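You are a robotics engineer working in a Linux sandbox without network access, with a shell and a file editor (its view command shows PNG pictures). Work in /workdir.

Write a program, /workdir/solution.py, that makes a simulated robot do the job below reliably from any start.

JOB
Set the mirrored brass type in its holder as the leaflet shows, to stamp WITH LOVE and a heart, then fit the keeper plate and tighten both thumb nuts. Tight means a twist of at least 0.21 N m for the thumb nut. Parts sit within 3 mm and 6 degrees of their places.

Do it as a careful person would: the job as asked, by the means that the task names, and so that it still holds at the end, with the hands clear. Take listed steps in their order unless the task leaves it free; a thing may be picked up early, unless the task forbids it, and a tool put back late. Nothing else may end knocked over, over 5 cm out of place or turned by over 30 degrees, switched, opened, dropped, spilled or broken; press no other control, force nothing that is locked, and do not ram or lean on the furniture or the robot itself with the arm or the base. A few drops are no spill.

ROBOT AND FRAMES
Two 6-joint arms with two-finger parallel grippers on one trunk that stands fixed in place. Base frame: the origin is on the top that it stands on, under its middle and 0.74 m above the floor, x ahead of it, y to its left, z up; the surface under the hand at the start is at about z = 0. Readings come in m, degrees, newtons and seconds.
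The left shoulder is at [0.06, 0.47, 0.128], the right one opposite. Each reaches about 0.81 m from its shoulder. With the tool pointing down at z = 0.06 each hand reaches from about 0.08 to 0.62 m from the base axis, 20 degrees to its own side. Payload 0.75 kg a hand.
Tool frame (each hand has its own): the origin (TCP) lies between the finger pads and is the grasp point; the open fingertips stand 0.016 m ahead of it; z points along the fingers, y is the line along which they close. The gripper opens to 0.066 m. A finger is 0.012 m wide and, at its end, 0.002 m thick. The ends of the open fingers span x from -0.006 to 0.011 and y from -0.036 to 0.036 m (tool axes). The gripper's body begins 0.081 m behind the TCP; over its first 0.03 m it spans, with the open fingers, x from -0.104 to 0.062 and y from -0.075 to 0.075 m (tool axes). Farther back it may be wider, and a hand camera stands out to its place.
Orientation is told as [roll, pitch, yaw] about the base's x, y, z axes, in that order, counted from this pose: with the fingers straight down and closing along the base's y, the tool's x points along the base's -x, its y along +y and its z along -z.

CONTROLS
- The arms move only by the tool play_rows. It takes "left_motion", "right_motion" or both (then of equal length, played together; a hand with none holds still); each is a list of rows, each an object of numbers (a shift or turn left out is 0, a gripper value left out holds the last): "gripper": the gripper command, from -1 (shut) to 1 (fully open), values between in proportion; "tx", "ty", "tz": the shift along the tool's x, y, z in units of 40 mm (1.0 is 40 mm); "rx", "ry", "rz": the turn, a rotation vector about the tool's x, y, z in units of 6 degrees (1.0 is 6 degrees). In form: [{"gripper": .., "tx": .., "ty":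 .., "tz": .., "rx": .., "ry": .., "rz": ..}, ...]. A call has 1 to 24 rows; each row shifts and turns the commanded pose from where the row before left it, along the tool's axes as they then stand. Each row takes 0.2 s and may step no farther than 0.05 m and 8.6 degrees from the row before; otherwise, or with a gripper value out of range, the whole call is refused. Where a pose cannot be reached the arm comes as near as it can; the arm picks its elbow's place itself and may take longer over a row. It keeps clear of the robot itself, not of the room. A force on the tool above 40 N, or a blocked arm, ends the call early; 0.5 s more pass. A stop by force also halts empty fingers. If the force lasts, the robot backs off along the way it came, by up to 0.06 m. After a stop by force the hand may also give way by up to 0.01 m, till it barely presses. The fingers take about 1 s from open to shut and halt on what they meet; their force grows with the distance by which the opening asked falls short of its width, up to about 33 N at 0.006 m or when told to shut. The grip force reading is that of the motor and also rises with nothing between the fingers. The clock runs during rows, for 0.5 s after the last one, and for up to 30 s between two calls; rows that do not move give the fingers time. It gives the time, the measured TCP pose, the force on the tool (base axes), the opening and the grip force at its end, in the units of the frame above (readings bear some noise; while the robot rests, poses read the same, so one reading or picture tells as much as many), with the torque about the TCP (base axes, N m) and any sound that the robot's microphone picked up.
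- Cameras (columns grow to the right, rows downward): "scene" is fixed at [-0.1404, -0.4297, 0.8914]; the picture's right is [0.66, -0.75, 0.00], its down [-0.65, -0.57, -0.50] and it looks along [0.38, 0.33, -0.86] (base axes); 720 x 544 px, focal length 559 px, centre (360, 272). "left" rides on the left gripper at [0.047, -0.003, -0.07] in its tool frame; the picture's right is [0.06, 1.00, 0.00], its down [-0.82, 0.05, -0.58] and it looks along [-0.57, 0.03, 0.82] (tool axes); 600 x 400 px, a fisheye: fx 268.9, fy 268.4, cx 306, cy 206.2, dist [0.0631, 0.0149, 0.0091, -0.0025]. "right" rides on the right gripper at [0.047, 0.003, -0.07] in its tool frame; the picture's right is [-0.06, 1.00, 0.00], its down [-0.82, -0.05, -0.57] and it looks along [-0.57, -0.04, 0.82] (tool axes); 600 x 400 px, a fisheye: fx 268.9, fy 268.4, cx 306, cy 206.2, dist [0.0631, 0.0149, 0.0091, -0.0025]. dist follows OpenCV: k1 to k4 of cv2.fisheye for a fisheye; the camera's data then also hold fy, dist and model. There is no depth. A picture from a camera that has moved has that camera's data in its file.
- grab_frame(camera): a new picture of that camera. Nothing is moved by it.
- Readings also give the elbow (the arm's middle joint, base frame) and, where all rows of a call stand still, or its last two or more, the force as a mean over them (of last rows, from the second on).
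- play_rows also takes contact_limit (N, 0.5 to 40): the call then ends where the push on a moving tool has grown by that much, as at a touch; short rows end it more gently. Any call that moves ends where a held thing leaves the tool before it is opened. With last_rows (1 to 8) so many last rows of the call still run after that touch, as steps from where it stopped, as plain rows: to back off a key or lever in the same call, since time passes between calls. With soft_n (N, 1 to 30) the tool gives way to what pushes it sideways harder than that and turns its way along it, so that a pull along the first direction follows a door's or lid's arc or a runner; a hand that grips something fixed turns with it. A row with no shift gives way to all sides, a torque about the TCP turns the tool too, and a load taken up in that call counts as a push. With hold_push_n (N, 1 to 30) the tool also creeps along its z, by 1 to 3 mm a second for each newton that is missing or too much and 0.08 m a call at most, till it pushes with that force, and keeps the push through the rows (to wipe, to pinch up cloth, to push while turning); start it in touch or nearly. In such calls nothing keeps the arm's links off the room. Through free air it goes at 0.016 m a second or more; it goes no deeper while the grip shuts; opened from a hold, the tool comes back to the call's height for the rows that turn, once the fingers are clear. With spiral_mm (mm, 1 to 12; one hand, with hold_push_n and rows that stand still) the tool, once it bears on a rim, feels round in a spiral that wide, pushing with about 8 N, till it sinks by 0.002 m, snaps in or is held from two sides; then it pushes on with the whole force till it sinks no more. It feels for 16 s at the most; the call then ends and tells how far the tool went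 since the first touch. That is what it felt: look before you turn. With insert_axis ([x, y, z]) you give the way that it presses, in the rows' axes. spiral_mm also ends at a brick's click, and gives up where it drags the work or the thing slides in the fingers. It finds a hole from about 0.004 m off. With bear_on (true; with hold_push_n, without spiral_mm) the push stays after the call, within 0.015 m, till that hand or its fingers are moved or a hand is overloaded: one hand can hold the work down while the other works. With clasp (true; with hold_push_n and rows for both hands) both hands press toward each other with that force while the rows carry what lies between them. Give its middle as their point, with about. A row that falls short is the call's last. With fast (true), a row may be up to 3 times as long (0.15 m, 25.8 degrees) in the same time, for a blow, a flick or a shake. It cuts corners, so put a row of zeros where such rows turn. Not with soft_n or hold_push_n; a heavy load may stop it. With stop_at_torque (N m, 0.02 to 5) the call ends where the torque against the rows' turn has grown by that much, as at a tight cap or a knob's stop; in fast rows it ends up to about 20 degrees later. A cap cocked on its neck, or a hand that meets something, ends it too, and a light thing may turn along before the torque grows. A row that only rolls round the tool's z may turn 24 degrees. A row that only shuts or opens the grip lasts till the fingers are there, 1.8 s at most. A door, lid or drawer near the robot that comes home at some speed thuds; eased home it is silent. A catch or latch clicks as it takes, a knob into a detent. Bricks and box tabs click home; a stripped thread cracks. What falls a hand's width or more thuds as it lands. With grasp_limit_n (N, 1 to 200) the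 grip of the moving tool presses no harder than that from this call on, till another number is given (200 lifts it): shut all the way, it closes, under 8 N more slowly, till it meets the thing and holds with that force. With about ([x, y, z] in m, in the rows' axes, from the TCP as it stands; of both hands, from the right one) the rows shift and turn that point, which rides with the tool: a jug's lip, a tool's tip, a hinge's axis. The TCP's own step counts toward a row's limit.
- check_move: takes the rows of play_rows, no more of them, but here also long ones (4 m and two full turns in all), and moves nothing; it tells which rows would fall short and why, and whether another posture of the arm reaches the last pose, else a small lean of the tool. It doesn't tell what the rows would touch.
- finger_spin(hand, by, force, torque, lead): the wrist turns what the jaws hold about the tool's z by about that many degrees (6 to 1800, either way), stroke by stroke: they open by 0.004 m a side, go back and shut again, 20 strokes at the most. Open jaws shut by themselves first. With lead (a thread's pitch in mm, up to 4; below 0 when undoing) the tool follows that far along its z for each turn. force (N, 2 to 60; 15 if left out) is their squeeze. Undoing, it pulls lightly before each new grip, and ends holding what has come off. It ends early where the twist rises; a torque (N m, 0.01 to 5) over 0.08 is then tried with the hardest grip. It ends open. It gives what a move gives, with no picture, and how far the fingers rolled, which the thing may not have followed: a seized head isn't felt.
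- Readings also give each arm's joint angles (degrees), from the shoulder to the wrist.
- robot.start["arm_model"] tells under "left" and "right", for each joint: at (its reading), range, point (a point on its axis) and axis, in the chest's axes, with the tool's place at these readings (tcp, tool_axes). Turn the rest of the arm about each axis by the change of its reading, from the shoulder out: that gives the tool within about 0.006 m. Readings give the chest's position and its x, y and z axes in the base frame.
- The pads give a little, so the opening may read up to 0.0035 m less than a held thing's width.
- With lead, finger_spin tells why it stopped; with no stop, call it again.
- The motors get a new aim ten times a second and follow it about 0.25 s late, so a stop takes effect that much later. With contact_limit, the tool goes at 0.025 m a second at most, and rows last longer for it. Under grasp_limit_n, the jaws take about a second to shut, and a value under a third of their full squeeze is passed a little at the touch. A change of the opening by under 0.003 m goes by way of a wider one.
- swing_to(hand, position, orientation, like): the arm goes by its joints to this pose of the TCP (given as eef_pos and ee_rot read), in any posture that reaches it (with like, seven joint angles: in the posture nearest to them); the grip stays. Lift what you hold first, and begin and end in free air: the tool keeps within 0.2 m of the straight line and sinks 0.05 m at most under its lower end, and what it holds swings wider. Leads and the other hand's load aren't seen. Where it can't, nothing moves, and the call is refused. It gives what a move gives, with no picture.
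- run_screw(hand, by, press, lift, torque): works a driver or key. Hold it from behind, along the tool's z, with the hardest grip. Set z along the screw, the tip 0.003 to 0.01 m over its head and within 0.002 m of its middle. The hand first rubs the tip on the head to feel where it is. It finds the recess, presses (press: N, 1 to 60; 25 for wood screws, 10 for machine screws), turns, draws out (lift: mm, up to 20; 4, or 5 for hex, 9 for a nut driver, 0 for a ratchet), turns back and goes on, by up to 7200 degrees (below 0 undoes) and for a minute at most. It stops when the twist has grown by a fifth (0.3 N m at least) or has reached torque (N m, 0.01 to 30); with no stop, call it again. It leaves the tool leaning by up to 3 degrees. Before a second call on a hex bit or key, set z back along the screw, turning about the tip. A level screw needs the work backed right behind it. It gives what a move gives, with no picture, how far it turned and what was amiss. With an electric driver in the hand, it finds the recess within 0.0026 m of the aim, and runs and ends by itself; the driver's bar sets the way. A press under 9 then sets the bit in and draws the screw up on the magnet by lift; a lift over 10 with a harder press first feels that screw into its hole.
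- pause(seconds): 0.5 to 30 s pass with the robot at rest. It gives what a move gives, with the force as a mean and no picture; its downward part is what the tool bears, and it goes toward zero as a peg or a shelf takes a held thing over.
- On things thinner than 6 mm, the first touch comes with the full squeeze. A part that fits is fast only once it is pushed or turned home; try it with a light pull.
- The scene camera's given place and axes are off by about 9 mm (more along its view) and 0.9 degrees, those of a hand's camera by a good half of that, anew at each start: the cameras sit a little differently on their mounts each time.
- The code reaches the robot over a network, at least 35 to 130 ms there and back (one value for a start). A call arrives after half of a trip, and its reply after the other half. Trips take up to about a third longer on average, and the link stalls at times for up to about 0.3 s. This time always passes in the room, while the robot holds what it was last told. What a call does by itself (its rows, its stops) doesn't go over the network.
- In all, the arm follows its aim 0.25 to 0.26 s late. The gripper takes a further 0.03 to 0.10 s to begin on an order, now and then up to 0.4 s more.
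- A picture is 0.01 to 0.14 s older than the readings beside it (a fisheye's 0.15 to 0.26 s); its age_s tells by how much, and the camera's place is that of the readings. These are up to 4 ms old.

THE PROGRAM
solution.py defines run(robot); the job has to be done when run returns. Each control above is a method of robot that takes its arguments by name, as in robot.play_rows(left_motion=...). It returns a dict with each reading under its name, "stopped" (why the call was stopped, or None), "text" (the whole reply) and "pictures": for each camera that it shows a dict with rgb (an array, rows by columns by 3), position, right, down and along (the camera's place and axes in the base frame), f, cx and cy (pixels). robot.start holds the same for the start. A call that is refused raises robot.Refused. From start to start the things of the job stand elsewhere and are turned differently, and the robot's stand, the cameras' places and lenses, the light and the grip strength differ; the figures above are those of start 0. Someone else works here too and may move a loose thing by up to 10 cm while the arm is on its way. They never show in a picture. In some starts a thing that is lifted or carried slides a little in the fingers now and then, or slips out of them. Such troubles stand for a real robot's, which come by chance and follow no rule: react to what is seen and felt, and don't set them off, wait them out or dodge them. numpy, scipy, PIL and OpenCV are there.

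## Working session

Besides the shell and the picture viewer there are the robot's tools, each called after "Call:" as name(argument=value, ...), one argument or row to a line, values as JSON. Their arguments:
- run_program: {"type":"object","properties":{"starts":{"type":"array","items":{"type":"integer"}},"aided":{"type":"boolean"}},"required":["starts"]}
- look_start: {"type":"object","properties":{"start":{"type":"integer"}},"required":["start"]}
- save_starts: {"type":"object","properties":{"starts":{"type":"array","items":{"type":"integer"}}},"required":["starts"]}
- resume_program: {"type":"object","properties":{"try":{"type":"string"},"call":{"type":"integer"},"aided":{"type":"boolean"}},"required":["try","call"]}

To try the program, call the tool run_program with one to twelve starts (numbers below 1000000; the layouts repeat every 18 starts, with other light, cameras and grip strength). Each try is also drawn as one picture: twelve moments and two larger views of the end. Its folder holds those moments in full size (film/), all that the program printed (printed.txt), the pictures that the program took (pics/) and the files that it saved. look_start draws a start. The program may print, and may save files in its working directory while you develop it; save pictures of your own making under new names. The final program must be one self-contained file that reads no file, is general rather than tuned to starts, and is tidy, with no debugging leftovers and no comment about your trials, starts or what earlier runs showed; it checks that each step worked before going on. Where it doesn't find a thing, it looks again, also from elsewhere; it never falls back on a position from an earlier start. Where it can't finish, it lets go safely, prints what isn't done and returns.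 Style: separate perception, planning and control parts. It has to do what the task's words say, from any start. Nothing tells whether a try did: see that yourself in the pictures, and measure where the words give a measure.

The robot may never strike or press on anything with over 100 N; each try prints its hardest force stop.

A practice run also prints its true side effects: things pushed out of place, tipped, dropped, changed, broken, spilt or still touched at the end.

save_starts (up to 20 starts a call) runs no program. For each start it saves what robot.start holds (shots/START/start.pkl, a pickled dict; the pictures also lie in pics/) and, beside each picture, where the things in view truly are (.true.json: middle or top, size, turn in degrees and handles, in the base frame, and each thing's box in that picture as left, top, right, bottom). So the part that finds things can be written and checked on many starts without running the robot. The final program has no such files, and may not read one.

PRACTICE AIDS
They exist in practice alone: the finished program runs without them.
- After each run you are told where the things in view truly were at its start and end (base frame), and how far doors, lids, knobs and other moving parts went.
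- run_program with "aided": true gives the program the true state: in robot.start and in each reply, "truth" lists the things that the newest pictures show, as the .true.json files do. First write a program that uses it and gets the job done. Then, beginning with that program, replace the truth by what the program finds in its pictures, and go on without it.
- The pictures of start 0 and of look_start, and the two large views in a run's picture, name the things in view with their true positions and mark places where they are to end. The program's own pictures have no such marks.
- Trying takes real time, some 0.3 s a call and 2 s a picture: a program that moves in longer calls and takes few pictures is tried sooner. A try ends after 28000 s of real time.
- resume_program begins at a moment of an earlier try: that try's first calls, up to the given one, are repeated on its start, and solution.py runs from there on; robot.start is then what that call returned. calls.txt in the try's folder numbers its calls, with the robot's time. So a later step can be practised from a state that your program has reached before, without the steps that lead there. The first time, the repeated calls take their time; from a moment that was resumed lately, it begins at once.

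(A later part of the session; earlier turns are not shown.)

Call:
run_program(
  starts=[0,1,2,3],
)

```text
start 0: the program ran to its end; ended at 72 s after 92 calls; force stops 0; side effects: none; picture: runs/004_start0/film.png
truly, at the start (base frame, m): steel type holder middle [0.237, -0.061, 0.027], turned -104.0 degrees; letter w type block middle [0.203, 0.108, 0.025], turned 180.0 degrees; letter i type block middle [0.437, -0.322, 0.025], turned -43.0 degrees; letter t type block middle [0.157, -0.349, 0.017], turned 71.0 degrees; letter h type block middle [0.152, -0.262, 0.017], turned -146.0 degrees; blank type block middle [0.34, 0.264, 0.021], turned 135.0 degrees; letter l type block middle [0.428, -0.071, 0.025], turned -99.0 degrees; letter o type block middle [0.387, 0.039, 0.025], turned 15.0 degrees; letter v type block middle [0.416, -0.291, 0.025], turned -92.0 degrees; letter e type block middle [0.236, -0.262, 0.025], turned -105.0 degrees; heart type block middle [0.19, 0.315, 0.017], turned 110.0 degrees; black keeper plate middle [0.34, -0.04, 0.023], turned -90.0 degrees; thumb nut middle [0.4, 0.244, 0.015], turned 180.0 degrees; thumb nut middle [0.398, -0.253, 0.015], turned -21.0 degrees; letter s type block middle [0.35, 0.16, 0.025], turned -90.0 degrees; letter n type block middle [0.295, 0.16, 0.025], turned -90.0 degrees
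truly, at the end (base frame, m): steel type holder middle [0.237, -0.061, 0.027], turned -104.0 degrees; letter w type block middle [0.203, 0.108, 0.025], turned 180.0 degrees; letter i type block middle [0.437, -0.322, 0.025], turned -43.0 degrees; letter t type block middle [0.157, -0.349, 0.017], turned 71.0 degrees; letter h type block middle [0.152, -0.262, 0.017], turned -146.0 degrees; blank type block middle [0.34, 0.264, 0.021], turned 135.0 degrees; letter l type block middle [0.428, -0.071, 0.025], turned -99.0 degrees; letter o type block middle [0.387, 0.039, 0.025], turned 15.0 degrees; letter v type block middle [0.416, -0.291, 0.025], turned -92.0 degrees; letter e type block middle [0.236, -0.262, 0.025], turned -105.0 degrees; heart type block middle [0.19, 0.315, 0.017], turned 110.0 degrees; black keeper plate middle [0.34, -0.04, 0.023], turned -90.0 degrees; thumb nut middle [0.4, 0.244, 0.015], turned 180.0 degrees; thumb nut middle [0.398, -0.253, 0.015], turned -21.0 degrees; letter n type block middle [0.295, 0.16, 0.025], turned -90.0 degrees; letter a type block middle [0.24, 0.19, 0.025], turned -90.0 degrees
0511, 0.1165] rot=[0.4, -0.1, -0.2] F=[1.5, -2.4, -1.2] w=0.066 gf=0.1 q=[65.4, 22.5, 0.0, 80.2, -0.2, 77.6, 65.2] stop=None 1.23
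rz+1 t=61.1 pos=[0.2525, 0.0513, 0.1165] rot=[0.4, 0.0, -0.7] F=[1.0, -1.1, 0.0] w=0.066 gf=0.0 q=[65.4, 22.5, 0.0, 80.2, -0.2, 77.7, 64.6] stop=None 0.94
rz+1 t=61.9 pos=[0.2527, 0.0507, 0.1165] rot=[0.2, -0.1, -1.3] F=[0.3, -2.7, -0.8] w=0.066 gf=0.1 q=[65.4, 22.5, 0.0, 80.2, -0.2, 77.5, 64.1] stop=None 0.75
rz+1 t=62.7 pos=[0.2526, 0.0508, 0.1166] rot=[0.3, -0.1, -1.8] F=[1.1, -2.0, -0.7] w=0.066 gf=0.1 q=[65.4, 22.5, 0.0, 80.3, -0.2, 77.5, 63.6] stop=None 0.6
rz-1 t=63.5 pos=[0.2523, 0.0514, 0.1167] rot=[0.5, 0.0, -1.8] F=[0.5, -1.3, -0.4] w=0.066 gf=0.0 q=[65.4, 22.5, 0.0, 80.3, -0.2, 77.7, 63.6] stop=None 0.59
rz-1 t=64.2 pos=[0.2523, 0.0509, 0.1168] rot=[0.4, -0.1, -1.3] F=[2.4, -2.7, 0.2] w=0.066 gf=0.0 q=[65.4, 22.5, 0.0, 80.3, -0.2, 77.6, 64.1] stop=None 0.66
rz-1 t=65.0 pos=[0.2518, 0.0519, 0.1169] rot=[0.6, 0.1, -0.9] F=[-1.4, -1.1, -0.3] w=0.066 gf=0.1 q=[65.4, 22.4, 0.0, 80.3, -0.2, 77.9, 64.6] stop=None 0.61
rz-1 t=65.8 pos=[0.2526, 0.05, 0.1168] rot=[0.1, -0.2, -0.1] F=[1.8, -3.5, 0.2] w=0.066 gf=0.1 q=[65.5, 22.4, 0.0, 80.3, -0.2, 77.3, 65.3] stop=None 1.07
rz-1 t=66.6 pos=[0.2519, 0.0507, 0.1162] rot=[0.3, -0.1, 0.2] F=[0.4, -2.4, 0.2] w=0.066 gf=0.0 q=[65.5, 22.4, 0.0, 80.5, -0.2, 77.4, 65.7] stop=None 0.62
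rz-1 t=67.3 pos=[0.2516, 0.0514, 0.1163] rot=[0.5, 0.0, 1.1] F=[0.3, -1.3, -0.6] w=0.066 gf=0.0 q=[65.5, 22.4, 0.0, 80.5, -0.2, 77.6, 66.6] stop=None 0.59
rz-1 t=68.1 pos=[0.2518, 0.0509, 0.1162] rot=[0.3, -0.1, 1.5] F=[1.5, -3.5, 0.2] w=0.066 gf=0.0 q=[65.5, 22.4, 0.0, 80.5, -0.2, 77.4, 67.0] stop=None 0.66
rz-1 t=68.9 pos=[0.2516, 0.0515, 0.1162] rot=[0.5, 0.0, 2.1] F=[1.7, -2.1, 0.1] w=0.066 gf=0.0 q=[65.5, 22.4, 0.0, 80.5, -0.2, 77.6, 67.5] stop=None 0.67
rz+1 t=69.7 pos=[0.2514, 0.0524, 0.1163] rot=[0.7, 0.1, 2.1] F=[0.0, -1.3, -0.3] w=0.066 gf=0.1 q=[65.5, 22.4, 0.0, 80.5, -0.2, 77.8, 67.6] stop=None 0.57
rz+1 t=70.4 pos=[0.2514, 0.0524, 0.1164] rot=[0.7, 0.1, 1.7] F=[1.1, -1.5, -1.0] w=0.066 gf=0.0 q=[65.5, 22.4, 0.0, 80.5, -0.2, 77.8, 67.2] stop=None 0.56
rz+1 t=71.2 pos=[0.2514, 0.0523, 0.1165] rot=[0.6, 0.0, 1.3] F=[0.2, -0.8, -0.1] w=0.066 gf=0.0 q=[65.5, 22.4, 0.0, 80.5, -0.2, 77.8, 66.8] stop=None 1.28
rz+1 t=72.0 pos=[0.2514, 0.0521, 0.1166] rot=[0.6, 0.0, 0.3] F=[0.7, -0.9, 1.1] w=0.066 gf=0.1 q=[65.5, 22.3, 0.0, 80.5, -0.2, 77.7, 65.8] stop=None 0.75
wall 1797870722.912461 66.12096500396729

start 1: the program ran to its end; ended at 69 s after 92 calls; force stops 0; side effects: none; picture: runs/004_start1/film.png
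truly, at the start (base frame, m): steel type holder middle [0.152, -0.018, 0.024], turned 72.0 degrees; letter w type block middle [0.166, 0.195, 0.017], turned 163.0 degrees; letter i type block middle [0.294, -0.067, 0.025], turned 29.0 degrees; letter t type block middle [0.245, -0.347, 0.017], turned 135.0 degrees; letter h type block middle [0.292, -0.001, 0.025], turned 149.0 degrees; blank type block middle [0.405, 0.094, 0.021], turned -153.0 degrees; letter l type block middle [0.32, -0.236, 0.025], turned -4.0 degrees; letter o type block middle [0.239, 0.368, 0.017], turned 124.0 degrees; letter v type block middle [0.173, -0.344, 0.017], turned -11.0 degrees; letter e type block middle [0.255, 0.003, 0.025], turned -83.0 degrees; heart type block middle [0.267, 0.314, 0.025], turned 78.0 degrees; black keeper plate middle [0.34, 0.01, 0.023], turned -90.0 degrees; thumb nut middle [0.45, 0.015, 0.009], turned 94.0 degrees; thumb nut middle [0.255, 0.098, 0.015], turned 25.0 degrees; type board middle [0.32, 0.01, 0.01], turned -90.0 degrees; letter n type block middle [0.295, 0.21, 0.025], turned -90.0 degrees
truly, at the end (base frame, m): steel type holder middle [0.152, -0.018, 0.024], turned 72.0 degrees; letter w type block middle [0.166, 0.195, 0.017], turned 163.0 degrees; letter i type block middle [0.294, -0.067, 0.025], turned 29.0 degrees; letter t type block middle [0.245, -0.347, 0.017], turned 135.0 degrees; letter h type block middle [0.292, -0.001, 0.025], turned 149.0 degrees; blank type block middle [0.405, 0.094, 0.021], turned -153.0 degrees; letter l type block middle [0.32, -0.236, 0.025], turned -4.0 degrees; letter o type block middle [0.239, 0.368, 0.017], turned 124.0 degrees; letter v type block middle [0.173, -0.344, 0.017],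 turned -11.0 degrees; letter e type block middle [0.255, 0.003, 0.025], turned -83.0 degrees; heart type block middle [0.267, 0.314, 0.025], turned 78.0 degrees; black keeper plate middle [0.34, 0.01, 0.023], turned -90.0 degrees; thumb nut middle [0.45, 0.015, 0.009], turned 94.0 degrees; thumb nut middle [0.255, 0.098, 0.015], turned 25.0 degrees; type board middle [0.32, 0.01, 0.01], turned -90.0 degrees; letter n type block middle [0.295, 0.21, 0.025], turned -90.0 degrees
0.2525, 0.0502, 0.1175] rot=[0.1, 0.1, 0.0] F=[2.1, -3.6, 0.6] w=0.0661 gf=0.0 q=[65.3, 22.5, 0.0, 80.1, 0.1, 77.6, 65.3] stop=None 0.49
rz+1 t=58.6 pos=[0.2523, 0.0506, 0.1175] rot=[0.3, 0.2, -0.5] F=[1.6, -2.7, -0.1] w=0.0661 gf=0.0 q=[65.4, 22.5, 0.0, 80.1, 0.1, 77.7, 64.8] stop=None 1.28
rz+1 t=59.3 pos=[0.2525, 0.0501, 0.1171] rot=[0.1, 0.1, -0.9] F=[2.0, -2.8, 0.0] w=0.0661 gf=0.0 q=[65.4, 22.5, 0.0, 80.2, 0.1, 77.5, 64.4] stop=None 0.7
rz+1 t=60.1 pos=[0.252, 0.051, 0.1171] rot=[0.3, 0.2, -1.9] F=[-0.4, -0.1, -0.7] w=0.0661 gf=0.1 q=[65.4, 22.5, 0.0, 80.2, 0.1, 77.7, 63.4] stop=None 0.59
rz-1 t=60.8 pos=[0.2523, 0.0504, 0.1172] rot=[0.2, 0.1, -2.0] F=[1.7, -2.0, 0.6] w=0.0661 gf=0.0 q=[65.4, 22.4, 0.0, 80.2, 0.1, 77.6, 63.4] stop=None 0.68
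rz-1 t=61.6 pos=[0.2523, 0.0503, 0.1168] rot=[0.1, 0.1, -1.2] F=[0.0, -0.9, 0.0] w=0.0661 gf=0.1 q=[65.4, 22.4, 0.0, 80.3, 0.1, 77.4, 64.1] stop=None 0.69
rz-1 t=62.3 pos=[0.252, 0.0508, 0.1168] rot=[0.2, 0.1, -0.6] F=[1.6, -2.2, 0.4] w=0.0661 gf=0.0 q=[65.4, 22.4, 0.0, 80.3, 0.1, 77.6, 64.7] stop=None 0.66
rz-1 t=63.1 pos=[0.2522, 0.0502, 0.1169] rot=[0.1, 0.1, -0.1] F=[1.5, -2.0, -0.1] w=0.0661 gf=0.0 q=[65.4, 22.4, 0.0, 80.3, 0.1, 77.4, 65.2] stop=None 0.82
rz-1 t=63.8 pos=[0.2519, 0.0509, 0.117] rot=[0.3, 0.2, 0.4] F=[0.3, -1.0, -0.5] w=0.0661 gf=0.1 q=[65.4, 22.4, 0.0, 80.3, 0.1, 77.6, 65.7] stop=None 1.15
rz-1 t=64.6 pos=[0.2522, 0.0501, 0.1169] rot=[0.0, 0.0, 1.1] F=[2.6, -3.6, 0.1] w=0.0661 gf=0.0 q=[65.4, 22.4, 0.0, 80.3, 0.1, 77.3, 66.5] stop=None 0.76
rz-1 t=65.3 pos=[0.2515, 0.0513, 0.1167] rot=[0.4, 0.2, 1.7] F=[0.3, -0.2, -0.7] w=0.0661 gf=0.1 q=[65.4, 22.4, 0.0, 80.4, 0.1, 77.6, 67.1] stop=None 0.57
rz-1 t=66.0 pos=[0.2514, 0.0512, 0.1168] rot=[0.4, 0.2, 2.2] F=[1.4, -0.7, -0.9] w=0.0661 gf=0.1 q=[65.4, 22.4, 0.0, 80.4, 0.1, 77.7, 67.6] stop=None 0.68
rz+1 t=66.8 pos=[0.2517, 0.0506, 0.1167] rot=[0.2, 0.1, 2.2] F=[0.3, -2.3, -0.3] w=0.0661 gf=0.1 q=[65.4, 22.4, 0.0, 80.4, 0.1, 77.5, 67.6] stop=None 0.66
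rz+1 t=67.5 pos=[0.2519, 0.0501, 0.1163] rot=[0.0, 0.0, 1.8] F=[2.3, -3.6, 0.6] w=0.0661 gf=0.0 q=[65.4, 22.4, 0.0, 80.5, 0.1, 77.2, 67.1] stop=None 0.68
rz+1 t=68.3 pos=[0.2513, 0.0513, 0.1164] rot=[0.4, 0.2, 1.3] F=[1.4, 0.8, -1.5] w=0.0661 gf=0.1 q=[65.4, 22.3, 0.0, 80.5, 0.1, 77.6, 66.7] stop=None 0.57
rz+1 t=69.0 pos=[0.2514, 0.0508, 0.1167] rot=[0.2, 0.1, 0.9] F=[1.3, -1.9, -0.3] w=0.0661 gf=0.1 q=[65.4, 22.3, 0.0, 80.5, 0.1, 77.4, 66.3] stop=None 1.03
wall 1797870720.5888371 63.14174485206604

start 2: the program ran to its end; ended at 77 s after 92 calls; force stops 0; side effects: none; picture: runs/004_start2/film.png
truly, at the start (base frame, m): steel type holder middle [0.204, 0.052, 0.027], turned -90.0 degrees; letter w type block middle [0.094, 0.346, 0.017], turned -170.0 degrees; letter i type block middle [0.123, -0.264, 0.007], turned -173.0 degrees; letter t type block middle [0.368, -0.129, 0.025], turned -109.0 degrees; letter h type block middle [0.129, 0.05, 0.007], turned 26.0 degrees; blank type block middle [0.262, 0.345, 0.021], turned 152.0 degrees; letter l type block middle [0.143, -0.195, 0.017], turned -97.0 degrees; letter o type block middle [0.117, 0.108, 0.017], turned 36.0 degrees; letter v type block middle [0.248, -0.28, 0.007], turned -69.0 degrees; letter e type block middle [0.203, -0.248, 0.025], turned -134.0 degrees; heart type block middle [0.154, 0.229, 0.025], turned 0.0 degrees; black keeper plate middle [0.292, 0.052, 0.023], turned -90.0 degrees; thumb nut middle [0.329, 0.358, 0.015], turned -118.0 degrees; thumb nut middle [0.384, -0.054, 0.015], turned -55.0 degrees; letter s type block middle [0.301, 0.252, 0.025], turned -90.0 degrees; type board middle [0.272, 0.052, 0.01], turned -90.0 degrees
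truly, at the end (base frame, m): steel type holder middle [0.204, 0.052, 0.027], turned -90.0 degrees; letter w type block middle [0.094, 0.346, 0.017], turned -170.0 degrees; letter i type block middle [0.123, -0.264, 0.007], turned -173.0 degrees; letter t type block middle [0.368, -0.129, 0.025], turned -109.0 degrees; letter h type block middle [0.129, 0.05, 0.007], turned 26.0 degrees; blank type block middle [0.262, 0.345, 0.021], turned 152.0 degrees; letter l type block middle [0.143, -0.195, 0.017], turned -97.0 degrees; letter o type block middle [0.117, 0.108, 0.017], turned 36.0 degrees; letter v type block middle [0.248, -0.28, 0.007], turned -69.0 degrees; letter e type block middle [0.203, -0.248, 0.025], turned -134.0 degrees; heart type block middle [0.154, 0.229, 0.025], turned 0.0 degrees; black keeper plate middle [0.292, 0.052, 0.023], turned -90.0 degrees; thumb nut middle [0.329, 0.358, 0.015], turned -118.0 degrees; thumb nut middle [0.384, -0.054, 0.015], turned -55.0 degrees; type board middle [0.272, 0.052, 0.01], turned -90.0 degrees; letter n type block middle [0.246, 0.252, 0.025], turned -90.0 degrees
5, 0.1172] rot=[0.4, 0.1, -0.2] F=[1.2, -2.1, 0.4] w=0.0661 gf=0.0 q=[65.5, 22.8, 0.0, 79.7, -0.1, 78.0, 65.3] stop=None 0.84
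rz+1 t=65.1 pos=[0.252, 0.0497, 0.1172] rot=[0.5, 0.1, -0.7] F=[0.5, -1.8, 0.4] w=0.0661 gf=0.0 q=[65.5, 22.7, 0.0, 79.7, -0.1, 78.0, 64.8] stop=None 0.8
rz+1 t=65.9 pos=[0.252, 0.0487, 0.117] rot=[0.2, 0.0, -1.2] F=[0.6, -4.3, 0.0] w=0.0661 gf=0.1 q=[65.5, 22.7, 0.0, 79.8, -0.1, 77.7, 64.3] stop=None 0.71
rz+1 t=66.7 pos=[0.2519, 0.0489, 0.117] rot=[0.3, 0.0, -1.8] F=[0.1, -1.9, 0.1] w=0.0661 gf=0.1 q=[65.5, 22.7, 0.0, 79.8, -0.1, 77.8, 63.7] stop=None 0.68
rz-1 t=67.5 pos=[0.2518, 0.0499, 0.1171] rot=[0.5, 0.1, -1.8] F=[0.9, -1.4, -0.2] w=0.0661 gf=0.2 q=[65.5, 22.7, 0.0, 79.8, -0.1, 78.0, 63.7] stop=None 0.79
rz-1 t=68.4 pos=[0.2521, 0.0492, 0.1167] rot=[0.3, 0.0, -1.4] F=[1.4, -4.0, 0.1] w=0.0661 gf=0.0 q=[65.5, 22.7, 0.0, 79.9, -0.1, 77.7, 64.1] stop=None 0.77
rz-1 t=69.2 pos=[0.252, 0.0493, 0.1167] rot=[0.3, 0.0, -1.1] F=[0.2, -3.0, -0.2] w=0.0661 gf=0.1 q=[65.5, 22.7, 0.0, 79.9, -0.1, 77.7, 64.4] stop=None 1.46
rz-1 t=70.0 pos=[0.2519, 0.0495, 0.1167] rot=[0.3, 0.0, -0.2] F=[1.5, -2.7, -0.1] w=0.0661 gf=0.0 q=[65.5, 22.7, 0.0, 79.9, -0.1, 77.8, 65.3] stop=None 0.61
rz-1 t=70.8 pos=[0.2517, 0.0497, 0.1167] rot=[0.4, 0.1, 0.2] F=[1.1, -1.8, -0.5] w=0.0661 gf=0.0 q=[65.5, 22.7, 0.0, 79.9, -0.1, 77.8, 65.7] stop=None 0.67
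rz-1 t=71.7 pos=[0.2517, 0.0497, 0.1171] rot=[0.4, 0.0, 1.0] F=[1.0, -1.0, 0.5] w=0.0661 gf=0.2 q=[65.5, 22.7, 0.0, 79.9, -0.1, 77.8, 66.5] stop=None 0.75
rz-1 t=72.5 pos=[0.2517, 0.0497, 0.1171] rot=[0.4, 0.0, 1.3] F=[1.0, -1.5, 0.6] w=0.0661 gf=0.0 q=[65.5, 22.7, 0.0, 79.9, -0.1, 77.8, 66.8] stop=None 0.55
rz-1 t=73.3 pos=[0.2516, 0.0497, 0.1171] rot=[0.4, 0.0, 2.0] F=[0.6, 0.0, 0.0] w=0.0661 gf=0.2 q=[65.5, 22.6, 0.0, 79.9, -0.1, 77.8, 67.5] stop=None 0.73
rz+1 t=74.2 pos=[0.2516, 0.0497, 0.1171] rot=[0.4, 0.0, 2.0] F=[0.9, -1.5, -0.6] w=0.0661 gf=0.0 q=[65.5, 22.6, 0.0, 79.9, -0.1, 77.8, 67.5] stop=None 0.76
rz+1 t=75.0 pos=[0.2516, 0.0498, 0.1172] rot=[0.4, 0.0, 1.7] F=[0.6, -0.9, -0.4] w=0.0661 gf=0.1 q=[65.5, 22.6, 0.0, 79.9, -0.1, 77.8, 67.2] stop=None 1.22
rz+1 t=75.8 pos=[0.2514, 0.0501, 0.1172] rot=[0.5, 0.1, 0.8] F=[-0.1, -0.9, -0.1] w=0.0661 gf=0.1 q=[65.5, 22.6, 0.0, 79.9, -0.1, 77.9, 66.3] stop=None 0.6
rz+1 t=76.6 pos=[0.2518, 0.0494, 0.117] rot=[0.3, 0.0, 0.3] F=[1.6, -4.3, -0.1] w=0.0661 gf=0.0 q=[65.5, 22.6, 0.0, 80.0, -0.1, 77.6, 65.9] stop=None 0.66
wall 1797870729.2089715 70.57631468772888

start 3: the program ran to its end; ended at 74 s after 92 calls; force stops 0; side effects: none; picture: runs/004_start3/film.png
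truly, at the start (base frame, m): steel type holder middle [0.202, 0.01, 0.027], turned -90.0 degrees; letter w type block middle [0.351, -0.019, 0.025], turned 17.0 degrees; letter i type block middle [0.114, -0.021, 0.017], turned 14.0 degrees; letter t type block middle [0.377, -0.2, 0.025], turned 20.0 degrees; letter h type block middle [0.317, -0.191, 0.025], turned 115.0 degrees; blank type block middle [0.094, 0.198, 0.013], turned 97.0 degrees; letter l type block middle [0.289, -0.34, 0.007], turned 116.0 degrees; letter o type block middle [0.392, 0.351, 0.017], turned 115.0 degrees; letter v type block middle [0.377, -0.253, 0.025], turned -66.0 degrees; letter e type block middle [0.347, -0.088, 0.025], turned 140.0 degrees; heart type block middle [0.112, 0.276, 0.007], turned -155.0 degrees; black keeper plate middle [0.29, 0.01, 0.023], turned -90.0 degrees; thumb nut middle [0.397, 0.051, 0.011], turned 172.0 degrees; thumb nut middle [0.369, 0.135, 0.015], turned -73.0 degrees; type board middle [0.27, 0.01, 0.01], turned -90.0 degrees; letter s type block middle [0.3, 0.21, 0.025], turned -90.0 degrees
truly, at the end (base frame, m): steel type holder middle [0.202, 0.01, 0.027], turned -90.0 degrees; letter w type block middle [0.351, -0.019, 0.025], turned 17.0 degrees; letter i type block middle [0.114, -0.021, 0.017], turned 14.0 degrees; letter t type block middle [0.377, -0.2, 0.025], turned 20.0 degrees; letter h type block middle [0.317, -0.191, 0.025], turned 115.0 degrees; blank type block middle [0.094, 0.198, 0.013], turned 97.0 degrees; letter l type block middle [0.289, -0.34, 0.007], turned 116.0 degrees; letter o type block middle [0.392, 0.351, 0.017], turned 115.0 degrees; letter v type block middle [0.377, -0.253, 0.025], turned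 -66.0 degrees; letter e type block middle [0.347, -0.088, 0.025], turned 140.0 degrees; heart type block middle [0.112, 0.276, 0.007], turned -155.0 degrees; black keeper plate middle [0.29, 0.01, 0.023], turned -90.0 degrees; thumb nut middle [0.397, 0.051, 0.011], turned 172.0 degrees; thumb nut middle [0.369, 0.135, 0.015], turned -73.0 degrees; type board middle [0.27, 0.01, 0.01], turned -90.0 degrees; letter n type block middle [0.245, 0.21, 0.025], turned -90.0 degrees
t=61.8 pos=[0.2539, 0.0504, 0.1188] rot=[0.1, 0.1, 0.1] F=[1.5, -2.5, 1.2] w=0.066 gf=0.1 q=[65.2, 22.4, 0.0, 79.9, 0.1, 77.8, 65.2] stop=None 1.17
rz+1 t=62.6 pos=[0.2534, 0.0507, 0.1182] rot=[0.1, 0.1, -0.4] F=[2.3, -3.5, 0.4] w=0.066 gf=0.1 q=[65.2, 22.4, 0.0, 80.0, 0.1, 77.7, 64.8] stop=None 0.57
rz+1 t=63.4 pos=[0.2531, 0.0509, 0.1181] rot=[0.2, 0.1, -1.3] F=[1.2, -3.0, -0.1] w=0.066 gf=0.0 q=[65.2, 22.4, 0.0, 80.1, 0.1, 77.8, 63.8] stop=None 0.57
rz+1 t=64.2 pos=[0.2529, 0.0511, 0.1181] rot=[0.2, 0.2, -1.9] F=[0.6, -2.0, -1.1] w=0.066 gf=0.0 q=[65.2, 22.4, 0.0, 80.1, 0.1, 77.8, 63.3] stop=None 0.58
rz-1 t=65.1 pos=[0.2529, 0.0506, 0.1171] rot=[0.0, 0.1, -1.8] F=[0.7, -3.4, -0.1] w=0.066 gf=0.1 q=[65.3, 22.4, 0.0, 80.3, 0.1, 77.4, 63.4] stop=None 0.79
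rz-1 t=65.9 pos=[0.2523, 0.0518, 0.1173] rot=[0.4, 0.2, -1.3] F=[0.3, -1.0, -0.8] w=0.066 gf=0.1 q=[65.3, 22.4, 0.0, 80.3, 0.1, 77.8, 63.9] stop=None 0.64
rz-1 t=66.7 pos=[0.2525, 0.0513, 0.1173] rot=[0.2, 0.2, -0.8] F=[0.9, -3.3, 0.3] w=0.066 gf=0.1 q=[65.3, 22.4, 0.0, 80.3, 0.1, 77.6, 64.4] stop=None 0.72
rz-1 t=67.5 pos=[0.2525, 0.0512, 0.1168] rot=[0.2, 0.1, -0.1] F=[1.3, -1.5, -1.5] w=0.066 gf=0.0 q=[65.3, 22.4, 0.0, 80.4, 0.1, 77.5, 65.1] stop=None 1.21
rz-1 t=68.3 pos=[0.2525, 0.0512, 0.1168] rot=[0.2, 0.1, 0.6] F=[1.5, -1.7, -0.5] w=0.066 gf=0.1 q=[65.3, 22.3, 0.0, 80.4, 0.1, 77.5, 65.8] stop=None 0.75
rz-1 t=69.0 pos=[0.252, 0.0518, 0.1172] rot=[0.4, 0.2, 1.1] F=[-0.3, 0.0, -0.1] w=0.066 gf=0.1 q=[65.3, 22.3, 0.0, 80.4, 0.1, 77.8, 66.3] stop=None 0.52
rz-1 t=69.8 pos=[0.2522, 0.0513, 0.1173] rot=[0.2, 0.2, 1.5] F=[1.8, -1.6, -0.2] w=0.066 gf=0.2 q=[65.3, 22.3, 0.0, 80.4, 0.1, 77.6, 66.8] stop=None 0.56
rz-1 t=70.6 pos=[0.2521, 0.0515, 0.1173] rot=[0.3, 0.2, 2.4] F=[0.8, -0.6, -0.3] w=0.066 gf=0.1 q=[65.3, 22.3, 0.0, 80.4, 0.1, 77.6, 67.6] stop=None 0.68
rz+1 t=71.4 pos=[0.2525, 0.0515, 0.1172] rot=[0.2, 0.1, 2.4] F=[0.8, -2.9, -0.5] w=0.066 gf=0.0 q=[65.3, 22.3, 0.0, 80.4, 0.1, 77.6, 67.7] stop=None 0.64
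rz+1 t=72.2 pos=[0.252, 0.0521, 0.1172] rot=[0.4, 0.2, 1.9] F=[0.8, -0.8, -1.3] w=0.066 gf=0.0 q=[65.3, 22.3, 0.0, 80.4, 0.1, 77.8, 67.2] stop=None 0.58
rz+1 t=73.0 pos=[0.2522, 0.0516, 0.1173] rot=[0.3, 0.2, 1.4] F=[1.1, -2.4, 0.7] w=0.066 gf=0.1 q=[65.3, 22.3, 0.0, 80.4, 0.1, 77.6, 66.6] stop=None 1.14
rz+1 t=73.8 pos=[0.2521, 0.0517, 0.1173] rot=[0.3, 0.2, 0.5] F=[0.9, -1.1, -0.3] w=0.066 gf=0.0 q=[65.3, 22.3, 0.0, 80.4, 0.1, 77.7, 65.8] stop=None 0.6
wall 1797870726.435113 66.34130597114563
```

```bash
cd /workdir; cat /tmp/top.txt | head -20; ls runs; grep wall runs/*/printed.txt; cut -c1-200 runs/004_start0/printed.txt | sed 's/w=0.066 gf=0.[01] //; s/stop=None//'
```

```text
   53 root     -51   0       0      0      0 S   0.0   0.0   0:00.00 irq/24-AC+
   54 root     -51   0       0      0      0 S   0.0   0.0   0:00.00 irq/25-AC+
   55 root      20   0       0      0      0 S   0.0   0.0   0:00.00 hwrng
   56 root       0 -20       0      0      0 I   0.0   0.0   0:00.00 kworker/R+
   57 root       0 -20       0      0      0 I   0.0   0.0   0:00.00 kworker/R+
   58 root       0 -20       0      0      0 I   0.0   0.0   0:00.00 kworker/R+
   59 root       0 -20       0      0      0 I   0.0   0.0   0:00.00 kworker/R+
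  348 root       0 -20       0      0      0 I   0.0   0.0   0:00.00 kworker/R+
  358 root      20   0       0      0      0 S   0.0   0.0   0:00.00 jbd2/vdb-8
  359 root       0 -20       0      0      0 I   0.0   0.0   0:00.00 kworker/R+
  362 root       0 -20       0      0      0 I   0.0   0.0   0:00.00 kworker/0+
  363 root      20   0       0      0      0 I   0.0   0.0   0:00.00 kworker/1+
  426 root      20   0       0      0      0 I   0.0   0.0   0:00.03 kworker/u+
  440 root      20   0    1388   1068    968 S   0.0   0.0   0:00.02 memfd:sea+
  441 agent     20   0    5652   4688   3764 S   0.0   0.1   0:00.05 bash
  940 root      20   0       0      0      0 I   0.0   0.0   0:00.00 kworker/1+
 1027 root      20   0       0      0      0 I   0.0   0.0   0:00.00 kworker/0+
 1074 agent     20   0    5524   2324   1648 S   0.0   0.1   0:00.00 bash
 1091 agent     20   0    5260   4152   3644 S   0.0   0.1   0:00.00 sh
 1092 agent     20   0    7696   3216   2832 S   0.0   0.1   0:00.00 timeout
002_start3
003_start0
004_start0
004_start1
004_start2
004_start3
runs/004_start0/printed.txt:wall 1797870656.7914968
runs/004_start0/printed.txt:wall 1797870722.912461 66.12096500396729
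runs/004_start1/printed.txt:wall 1797870657.4470932
runs/004_start1/printed.txt:wall 1797870720.5888371 63.14174485206604
runs/004_start2/printed.txt:wall 1797870658.632658
runs/004_start2/printed.txt:wall 1797870729.2089715 70.57631468772888
runs/004_start3/printed.txt:wall 1797870660.0938077
runs/004_start3/printed.txt:wall 1797870726.435113 66.34130597114563
wall 1797870656.7914968
go t=1.4 pos=[0.2512, 0.0493, 0.1176] rot=[0.7, 0.2, -0.3] F=[2.4, -5.0, 0.0] q=[65.6, 22.9, 0.0, 79.4, -0.1, 78.4, 65.3]  0.94
zero t=2.2 pos=[0.251, 0.0497, 0.1173] rot=[0.7, 0.1, -0.2] F=[2.1, -4.0, 0.7] q=[65.6, 22.8, 0.0, 79.6, -0.1, 78.3, 65.3]  0.6
zero t=3.0 pos=[0.251, 0.0498, 0.1174] rot=[0.7, 0.1, -0.2] F=[2.5, -5.3, 0.9] q=[65.6, 22.8, 0.0, 79.6, -0.1, 78.3, 65.3]  0.58
zero t=3.7 pos=[0.251, 0.05, 0.1173] rot=[0.7, 0.1, -0.2] F=[2.4, -4.6, 0.3] q=[65.6, 22.8, 0.0, 79.7, -0.1, 78.3, 65.3]  0.5
tz+1 t=4.5 pos=[0.2513, 0.0491, 0.1173] rot=[0.4, 0.0, -0.2] F=[1.1, -3.3, 1.1] q=[65.6, 22.8, 0.0, 79.7, -0.1, 78.0, 65.3]  0.55
tz+1 t=5.3 pos=[0.2513, 0.0493, 0.1152] rot=[0.4, 0.0, -0.2] F=[1.2, -3.1, 0.7] q=[65.6, 22.7, 0.0, 80.1, -0.1, 77.5, 65.4]  0.52
tz+1 t=6.0 pos=[0.2513, 0.0492, 0.1133] rot=[0.3, 0.0, -0.2] F=[1.2, -3.7, 0.9] q=[65.6, 22.7, 0.0, 80.5, -0.1, 77.0, 65.4]  1.23
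tz+1 t=6.8 pos=[0.2515, 0.0489, 0.113] rot=[0.1, -0.1, -0.2] F=[0.6, -1.4, 0.1] q=[65.6, 22.7, 0.0, 80.5, -0.1, 76.8, 65.4]  0.73
tz+1 t=7.6 pos=[0.2514, 0.049, 0.1116] rot=[0.0, -0.1, -0.2] F=[1.1, -2.7, 1.1] q=[65.6, 22.7, 0.0, 80.8, -0.1, 76.4, 65.4]  0.67
tz+1 t=8.3 pos=[0.2513, 0.0488, 0.1106] rot=[0.0, -0.2, -0.2] F=[1.8, -2.2, 0.3] q=[65.6, 22.7, 0.0, 81.1, -0.1, 76.1, 65.4]  0.69
tz-1 t=9.1 pos=[0.2512, 0.049, 0.1104] rot=[0.0, -0.2, -0.2] F=[1.5, -1.7, -0.1] q=[65.6, 22.7, 0.0, 81.1, -0.1, 76.1, 65.4]  0.54
tz-1 t=9.9 pos=[0.2506, 0.0505, 0.1101] rot=[0.3, 0.0, -0.2] F=[1.0, -1.8, -0.2] q=[65.6, 22.7, 0.0, 81.1, -0.1, 76.5, 65.4]  0.52
tz-1 t=10.7 pos=[0.2504, 0.0509, 0.1104] rot=[0.5, 0.1, -0.2] F=[0.6, -0.6, 0.0] q=[65.6, 22.7, 0.0, 81.1, -0.1, 76.7, 65.4]  0.74
tz-1 t=11.4 pos=[0.2498, 0.052, 0.1105] rot=[0.8, 0.2, -0.2] F=[-0.5, 0.7, -1.2] q=[65.6, 22.7, 0.0, 81.1, -0.1, 77.1, 65.4]  1.21
tz-1 t=12.2 pos=[0.2493, 0.0529, 0.1108] rot=[1.1, 0.3, -0.2] F=[-0.6, 1.4, -2.1] q=[65.6, 22.7, 0.0, 81.1, -0.1, 77.4, 65.4]  0.76
tz-1 t=13.0 pos=[0.2496, 0.0527, 0.1122] rot=[1.1, 0.3, -0.2] F=[0.6, 0.9, -2.0] q=[65.6, 22.7, 0.0, 80.8, -0.1, 77.7, 65.4]  0.59
tz-1 t=13.7 pos=[0.2494, 0.0533, 0.1133] rot=[1.2, 0.4, -0.2] F=[0.2, 0.3, -1.8] q=[65.6, 22.6, 0.0, 80.6, -0.1, 78.0, 65.4]  0.61
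tz-1 t=14.5 pos=[0.2496, 0.0528, 0.1152] rot=[1.3, 0.4, -0.2] F=[-0.2, -0.3, -1.1] q=[65.6, 22.6, 0.0, 80.3, -0.1, 78.4, 65.4]  0.68
tz-1 t=15.3 pos=[0.2496, 0.0526, 0.1167] rot=[1.3, 0.4, -0.2] F=[0.0, -0.2, -3.2] q=[65.6, 22.6, 0.0, 80.0, -0.1, 78.7, 65.4]  0.64
tz-1 t=16.1 pos=[0.2499, 0.0519, 0.119] rot=[1.2, 0.4, -0.2] F=[-0.2, 1.6, -2.8] q=[65.6, 22.6, 0.0, 79.6, -0.1, 79.1, 65.4]  0.72
tz-1 t=16.8 pos=[0.2497, 0.0526, 0.12] rot=[1.4, 0.5, -0.2] F=[0.9, -1.3, -2.4] q=[65.6, 22.6, 0.0, 79.5, -0.1, 79.4, 65.4]  1.19
tz-1 t=17.6 pos=[0.2494, 0.0526, 0.1226] rot=[1.3, 0.4, -0.2] F=[1.5, -0.1, -1.8] q=[65.6, 22.4, 0.0, 79.2, -0.1, 79.8, 65.4]  0.74
tz+1 t=18.4 pos=[0.2495, 0.0524, 0.1228] rot=[1.3, 0.4, -0.2] F=[-0.3, -0.3, -2.6] q=[65.6, 22.4, 0.0, 79.2, -0.1, 79.7, 65.4]  0.61
tz+1 t=19.1 pos=[0.2501, 0.0514, 0.123] rot=[0.9, 0.3, -0.2] F=[0.2, 0.0, -0.4] q=[65.6, 22.4, 0.0, 79.2, -0.1, 79.4, 65.4]  0.83
tz+1 t=19.9 pos=[0.2506, 0.0506, 0.123] rot=[0.7, 0.1, -0.2] F=[0.5, -1.0, 0.2] w=0.066 gf=0.2 q=[65.6, 22.4, 0.0, 79.2, -0.1, 79.1, 65.4]  0.64
tz+1 t=20.7 pos=[0.2509, 0.0494, 0.1231] rot=[0.4, 0.0, -0.2] F=[0.5, -1.3, -0.1] q=[65.6, 22.4, 0.0, 79.2, -0.1, 78.8, 65.4]  0.69
tz+1 t=21.5 pos=[0.2511, 0.0492, 0.1213] rot=[0.2, -0.1, -0.2] F=[1.2, -2.9, 0.2] q=[65.6, 22.4, 0.0, 79.5, -0.1, 78.3, 65.4]  0.61
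tz+1 t=22.3 pos=[0.2511, 0.0491, 0.12] rot=[0.1, -0.1, -0.2] F=[1.0, -3.7, 0.0] q=[65.6, 22.4, 0.0, 79.8, -0.1, 78.0, 65.4]  1.14
ty+1 t=23.0 pos=[0.2504, 0.0505, 0.1174] rot=[0.4, 0.0, -0.2] F=[2.0, -3.4, 0.5] q=[65.6, 22.3, 0.0, 80.3, -0.1, 77.7, 65.4]  0.74
ty+1 t=23.8 pos=[0.2497, 0.0523, 0.1153] rot=[0.6, 0.1, -0.2] F=[2.4, -5.3, -1.1] q=[65.6, 22.3, 0.0, 80.8, -0.1, 77.6, 65.4]  0.56
ty+1 t=24.7 pos=[0.2494, 0.0543, 0.1157] rot=[0.6, 0.1, -0.1] F=[2.0, -4.5, 0.2] q=[65.6, 21.8, 0.0, 81.5, -0.1, 77.3, 65.4]  0.63
ty+1 t=25.4 pos=[0.2486, 0.0566, 0.1157] rot=[0.5, 0.0, -0.1] F=[1.6, -4.7, 0.0] q=[65.5, 21.3, 0.0, 82.3, -0.1, 76.9, 65.4]  0.52
ty+1 t=26.2 pos=[0.2487, 0.0578, 0.1162] rot=[0.5, 0.0, -0.1] F=[1.6, -4.2, 0.3] q=[65.5, 21.1, 0.0, 82.6, -0.1, 76.8, 65.3]  0.7
ty+1 t=27.0 pos=[0.2485, 0.06, 0.1154] rot=[0.5, 0.0, -0.1] F=[2.0, -4.5, 0.8] q=[65.4, 20.7, 0.0, 83.3, -0.1, 76.5, 65.2]  0.55
ty-1 t=27.8 pos=[0.2487, 0.0604, 0.1154] rot=[0.5, 0.1, -0.1] F=[0.4, -2.2, -0.4] q=[65.3, 20.7, 0.0, 83.3, -0.1, 76.5, 65.2]  1.2
ty-1 t=28.6 pos=[0.2487, 0.0605, 0.1156] rot=[0.5, 0.1, -0.1] F=[-0.9, 1.0, -1.1] q=[65.3, 20.7, 0.0, 83.3, -0.1, 76.6, 65.2]  0.57
ty-1 t=29.3 pos=[0.2493, 0.0593, 0.1179] rot=[0.3, 0.0, -0.1] F=[-1.6, 2.7, -1.3] q=[65.3, 20.7, 0.0, 82.9, -0.1, 76.8, 65.2]  0.71
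ty-1 t=30.1 pos=[0.2502, 0.058, 0.1203] rot=[0.0, -0.2, -0.1] F=[-1.9, 3.2, -1.2] q=[65.3, 20.7, 0.0, 82.3, -0.1, 77.0, 65.2]  0.5
ty-1 t=30.9 pos=[0.2509, 0.0558, 0.1207] rot=[-0.1, -0.2, -0.1] F=[-1.4, 4.7, -0.9] w=0.066 gf=0.2 q=[65.3, 21.0, 0.0, 81.8, -0.1, 77.1, 65.2]  0.53
ty-1 t=31.6 pos=[0.2519, 0.0539, 0.1211] rot=[-0.1, -0.2, -0.1] F=[-1.4, 3.7, -1.8] q=[65.3, 21.4, 0.0, 81.1, -0.1, 77.4, 65.2]  0.51
ty-1 t=32.4 pos=[0.2513, 0.052, 0.1217] rot=[-0.1, -0.2, -0.1] F=[-1.8, 3.6, -0.5] q=[65.5, 21.7, 0.0, 80.6, -0.1, 77.7, 65.3]  1.02
ty-1 t=33.2 pos=[0.2513, 0.0493, 0.1219] rot=[0.0, -0.2, -0.1] F=[-1.6, 3.8, -0.4] q=[65.6, 22.2, 0.0, 79.7, -0.1, 78.0, 65.4]  1.08
ty-1 t=34.0 pos=[0.2516, 0.0482, 0.1211] rot=[0.0, -0.2, -0.1] F=[-0.9, 3.3, -0.5] q=[65.6, 22.4, 0.0, 79.5, -0.1, 78.0, 65.5]  0.52
ty-1 t=34.7 pos=[0.2513, 0.0453, 0.1208] rot=[0.0, -0.2, -0.2] F=[-1.3, 4.1, -0.9] w=0.066 gf=0.2 q=[65.8, 22.9, 0.0, 78.7, -0.1, 78.3, 65.6]  0.71
ty-1 t=35.5 pos=[0.2522, 0.0432, 0.1211] rot=[-0.1, -0.2, -0.1] F=[-2.1, 3.8, -1.1] q=[65.8, 23.3, 0.0, 78.1, -0.1, 78.5, 65.7]  0.71
ty-1 t=36.3 pos=[0.2512, 0.0408, 0.1216] rot=[-0.1, -0.2, -0.1] F=[-1.8, 5.1, -1.2] q=[66.0, 23.6, 0.0, 77.5, -0.1, 78.8, 65.9]  0.72
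ty+1 t=37.0 pos=[0.2517, 0.0401, 0.1217] rot=[-0.3, -0.3, -0.1] F=[0.4, -0.7, 0.4] q=[66.0, 23.6, 0.0, 77.4, -0.1, 78.6, 65.9]  0.73
ty+1 t=37.8 pos=[0.2512, 0.0411, 0.1199] rot=[-0.1, -0.3, -0.1] F=[0.6, -1.8, 0.5] q=[66.1, 23.6, 0.0, 77.8, -0.1, 78.4, 65.9]  0.57
ty+1 t=38.6 pos=[0.2504, 0.0424, 0.1182] rot=[0.1, -0.1, -0.1] F=[2.3, -3.0, 0.7] q=[66.1, 23.6, 0.0, 78.1, -0.1, 78.3, 65.9]  1.15
ty+1 t=39.4 pos=[0.2495, 0.0446, 0.1144] rot=[0.5, 0.0, -0.1] F=[2.0, -4.8, 0.6] q=[66.1, 23.6, 0.0, 78.8, -0.1, 78.0, 65.9]  0.56
ty+1 t=40.1 pos=[0.2491, 0.046, 0.1144] rot=[0.5, 0.0, -0.1] F=[2.1, -4.7, 0.1] q=[66.1, 23.2, 0.0, 79.5, -0.1, 77.8, 65.9]  0.56
ty+1 t=40.9 pos=[0.2481, 0.0483, 0.1153] rot=[0.5, 0.0, -0.1] F=[1.6, -5.0, 0.2] q=[66.0, 22.8, 0.0, 80.0, -0.1, 77.7, 65.9]  0.52
tx+1 t=41.7 pos=[0.2479, 0.049, 0.1151] rot=[0.5, 0.0, -0.1] F=[2.0, -5.1, 0.6] q=[66.0, 22.7, 0.0, 80.3, -0.2, 77.6, 65.9]  0.53
tx+1 t=42.5 pos=[0.2477, 0.0494, 0.1148] rot=[0.5, 0.0, -0.1] F=[2.4, -4.1, 0.4] q=[66.0, 22.6, 0.0, 80.5, -0.2, 77.5, 65.9]  0.53
tx+1 t=43.2 pos=[0.2473, 0.0499, 0.1149] rot=[0.5, 0.0, -0.1] F=[3.1, -4.8, 0.4] q=[66.1, 22.4, 0.0, 80.7, -0.2, 77.3, 65.9]  0.56
tx+1 t=44.0 pos=[0.2449, 0.0497, 0.1147] rot=[0.5, 0.0, -0.1] F=[1.6, -4.3, 0.1] q=[66.3, 22.2, 0.0, 81.0, -0.2, 77.2, 66.2]  1.21
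tx+1 t=44.8 pos=[0.2433, 0.0504, 0.1151] rot=[0.5, 0.0, -0.1] F=[1.7, -5.1, -0.9] q=[66.5, 21.9, 0.0, 81.4, -0.2, 77.1, 66.4]  0.63
tx+1 t=45.5 pos=[0.2409, 0.0504, 0.1156] rot=[0.5, 0.0, -0.1] F=[1.7, -3.8, -0.8] q=[66.8, 21.8, 0.0, 81.6, -0.2, 77.1, 66.6]  0.66
tx-1 t=46.3 pos=[0.2409, 0.0505, 0.1156] rot=[0.5, 0.0, -0.1] F=[0.6, -2.3, -1.0] q=[66.8, 21.7, 0.0, 81.6, -0.2, 77.1, 66.6]  0.71
tx-1 t=47.1 pos=[0.2409, 0.0506, 0.1157] rot=[0.5, 0.0, -0.1] F=[0.2, -2.0, -0.9] q=[66.8, 21.7, 0.0, 81.6, -0.2, 77.1, 66.6]  0.51
tx-1 t=47.9 pos=[0.2413, 0.051, 0.1159] rot=[0.4, 0.0, -0.1] F=[0.7, -1.0, -0.9] q=[66.7, 21.7, 0.0, 81.7, -0.2, 77.1, 66.6]  0.54
tx-1 t=48.6 pos=[0.2434, 0.0518, 0.1166] rot=[0.5, 0.0, 0.0] F=[-1.2, 2.0, -0.6] q=[66.4, 21.7, 0.0, 81.6, -0.2, 77.2, 66.3]  0.51
tx-1 t=49.4 pos=[0.2444, 0.0521, 0.1169] rot=[0.4, 0.0, -0.1] F=[-0.6, 2.3, -1.0] q=[66.2, 21.6, 0.0, 81.5, -0.2, 77.2, 66.2]  1.32
tx-1 t=50.2 pos=[0.2474, 0.0518, 0.1195] rot=[0.2, -0.1, -0.1] F=[-1.6, 2.9, 0.0] q=[65.9, 21.6, 0.0, 81.0, -0.2, 77.5, 65.8]  0.76
tx-1 t=51.0 pos=[0.2485, 0.0522, 0.1199] rot=[0.2, -0.1, -0.1] F=[-2.4, 2.9, -0.9] q=[65.8, 21.6, 0.0, 81.0, -0.2, 77.5, 65.7]  0.73
tx-1 t=51.7 pos=[0.2507, 0.0518, 0.122] rot=[0.0, -0.2, -0.1] F=[-2.6, 4.3, -0.9] q=[65.6, 21.6, 0.0, 80.5, -0.2, 77.8, 65.5]  0.72
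tx-1 t=52.5 pos=[0.2535, 0.0519, 0.1215] rot=[0.0, -0.2, -0.1] F=[-2.1, 3.9, -0.1] q=[65.3, 21.9, 0.0, 80.3, -0.2, 77.8, 65.2]  0.53
tx-1 t=53.3 pos=[0.2565, 0.052, 0.1218] rot=[0.0, -0.2, 0.0] F=[-2.5, 4.4, -0.9] q=[64.9, 22.1, 0.0, 79.9, -0.2, 77.9, 64.9]  0.58
tx-1 t=54.0 pos=[0.2568, 0.0517, 0.1221] rot=[0.0, -0.2, -0.1] F=[-3.0, 3.9, -1.2] w=0.066 gf=0.2 q=[64.9, 22.2, 0.0, 79.6, -0.2, 78.1, 64.8]  0.7
tx-1 t=54.8 pos=[0.2599, 0.0513, 0.1224] rot=[0.0, -0.2, 0.0] F=[-2.2, 4.5, -0.4] q=[64.6, 22.4, 0.0, 79.2, -0.2, 78.2, 64.5]  1.07
tx+1 t=55.6 pos=[0.26, 0.0509, 0.1224] rot=[-0.1, -0.3, 0.0] F=[-0.8, 0.5, -0.4] q=[64.6, 22.5, 0.0, 79.2, -0.2, 78.2, 64.5]  0.71
tx+1 t=56.4 pos=[0.2601, 0.0506, 0.1223] rot=[-0.2, -0.3, 0.0] F=[0.6, 0.1, 1.0] q=[64.6, 22.5, 0.0, 79.2, -0.2, 78.1, 64.5]  0.55
tx+1 t=57.1 pos=[0.2595, 0.0504, 0.1212] rot=[-0.2, -0.3, -0.1] F=[0.9, -2.0, 0.0] q=[64.6, 22.5, 0.0, 79.3, -0.2, 77.9, 64.5]  0.72
tx+1 t=57.9 pos=[0.2571, 0.0505, 0.1199] rot=[0.0, -0.2, -0.1] F=[1.3, -2.5, 0.2] q=[64.9, 22.5, 0.0, 79.6, -0.2, 77.8, 64.8]  0.69
tx+1 t=58.6 pos=[0.2552, 0.0504, 0.1188] rot=[0.2, -0.2, -0.1] F=[2.5, -3.2, -0.3] q=[65.1, 22.5, 0.0, 79.8, -0.2, 77.8, 65.0]  0.76
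tx+1 t=59.4 pos=[0.2529, 0.0509, 0.1165] rot=[0.3, -0.1, -0.1] F=[1.9, -3.3, 1.9] q=[65.4, 22.5, 0.0, 80.2, -0.2, 77.6, 65.2]  0.69
rz+1 t=60.2 pos=[0.2526, 0.0511, 0.1165] rot=[0.4, -0.1, -0.2] F=[1.5, -2.4, -1.2] q=[65.4, 22.5, 0.0, 80.2, -0.2, 77.6, 65.2]  1.23
rz+1 t=61.1 pos=[0.2525, 0.0513, 0.1165] rot=[0.4, 0.0, -0.7] F=[1.0, -1.1, 0.0] q=[65.4, 22.5, 0.0, 80.2, -0.2, 77.7, 64.6]  0.94
rz+1 t=61.9 pos=[0.2527, 0.0507, 0.1165] rot=[0.2, -0.1, -1.3] F=[0.3, -2.7, -0.8] q=[65.4, 22.5, 0.0, 80.2, -0.2, 77.5, 64.1]  0.75
rz+1 t=62.7 pos=[0.2526, 0.0508, 0.1166] rot=[0.3, -0.1, -1.8] F=[1.1, -2.0, -0.7] q=[65.4, 22.5, 0.0, 80.3, -0.2, 77.5, 63.6]  0.6
rz-1 t=63.5 pos=[0.2523, 0.0514, 0.1167] rot=[0.5, 0.0, -1.8] F=[0.5, -1.3, -0.4] q=[65.4, 22.5, 0.0, 80.3, -0.2, 77.7, 63.6]  0.59
rz-1 t=64.2 pos=[0.2523, 0.0509, 0.1168] rot=[0.4, -0.1, -1.3] F=[2.4, -2.7, 0.2] q=[65.4, 22.5, 0.0, 80.3, -0.2, 77.6, 64.1]  0.66
rz-1 t=65.0 pos=[0.2518, 0.0519, 0.1169] rot=[0.6, 0.1, -0.9] F=[-1.4, -1.1, -0.3] q=[65.4, 22.4, 0.0, 80.3, -0.2, 77.9, 64.6]  0.61
rz-1 t=65.8 pos=[0.2526, 0.05, 0.1168] rot=[0.1, -0.2, -0.1] F=[1.8, -3.5, 0.2] q=[65.5, 22.4, 0.0, 80.3, -0.2, 77.3, 65.3]  1.07
rz-1 t=66.6 pos=[0.2519, 0.0507, 0.1162] rot=[0.3, -0.1, 0.2] F=[0.4, -2.4, 0.2] q=[65.5, 22.4, 0.0, 80.5, -0.2, 77.4, 65.7]  0.62
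rz-1 t=67.3 pos=[0.2516, 0.0514, 0.1163] rot=[0.5, 0.0, 1.1] F=[0.3, -1.3, -0.6] q=[65.5, 22.4, 0.0, 80.5, -0.2, 77.6, 66.6]  0.59
rz-1 t=68.1 pos=[0.2518, 0.0509, 0.1162] rot=[0.3, -0.1, 1.5] F=[1.5, -3.5, 0.2] q=[65.5, 22.4, 0.0, 80.5, -0.2, 77.4, 67.0]  0.66
rz-1 t=68.9 pos=[0.2516, 0.0515, 0.1162] rot=[0.5, 0.0, 2.1] F=[1.7, -2.1, 0.1] q=[65.5, 22.4, 0.0, 80.5, -0.2, 77.6, 67.5]  0.67
rz+1 t=69.7 pos=[0.2514, 0.0524, 0.1163] rot=[0.7, 0.1, 2.1] F=[0.0, -1.3, -0.3] q=[65.5, 22.4, 0.0, 80.5, -0.2, 77.8, 67.6]  0.57
rz+1 t=70.4 pos=[0.2514, 0.0524, 0.1164] rot=[0.7, 0.1, 1.7] F=[1.1, -1.5, -1.0] q=[65.5, 22.4, 0.0, 80.5, -0.2, 77.8, 67.2]  0.56
rz+1 t=71.2 pos=[0.2514, 0.0523, 0.1165] rot=[0.6, 0.0, 1.3] F=[0.2, -0.8, -0.1] q=[65.5, 22.4, 0.0, 80.5, -0.2, 77.8, 66.8]  1.28
rz+1 t=72.0 pos=[0.2514, 0.0521, 0.1166] rot=[0.6, 0.0, 0.3] F=[0.7, -0.9, 1.1] q=[65.5, 22.3, 0.0, 80.5, -0.2, 77.7, 65.8]  0.75
wall 1797870722.912461 66.12096500396729
```

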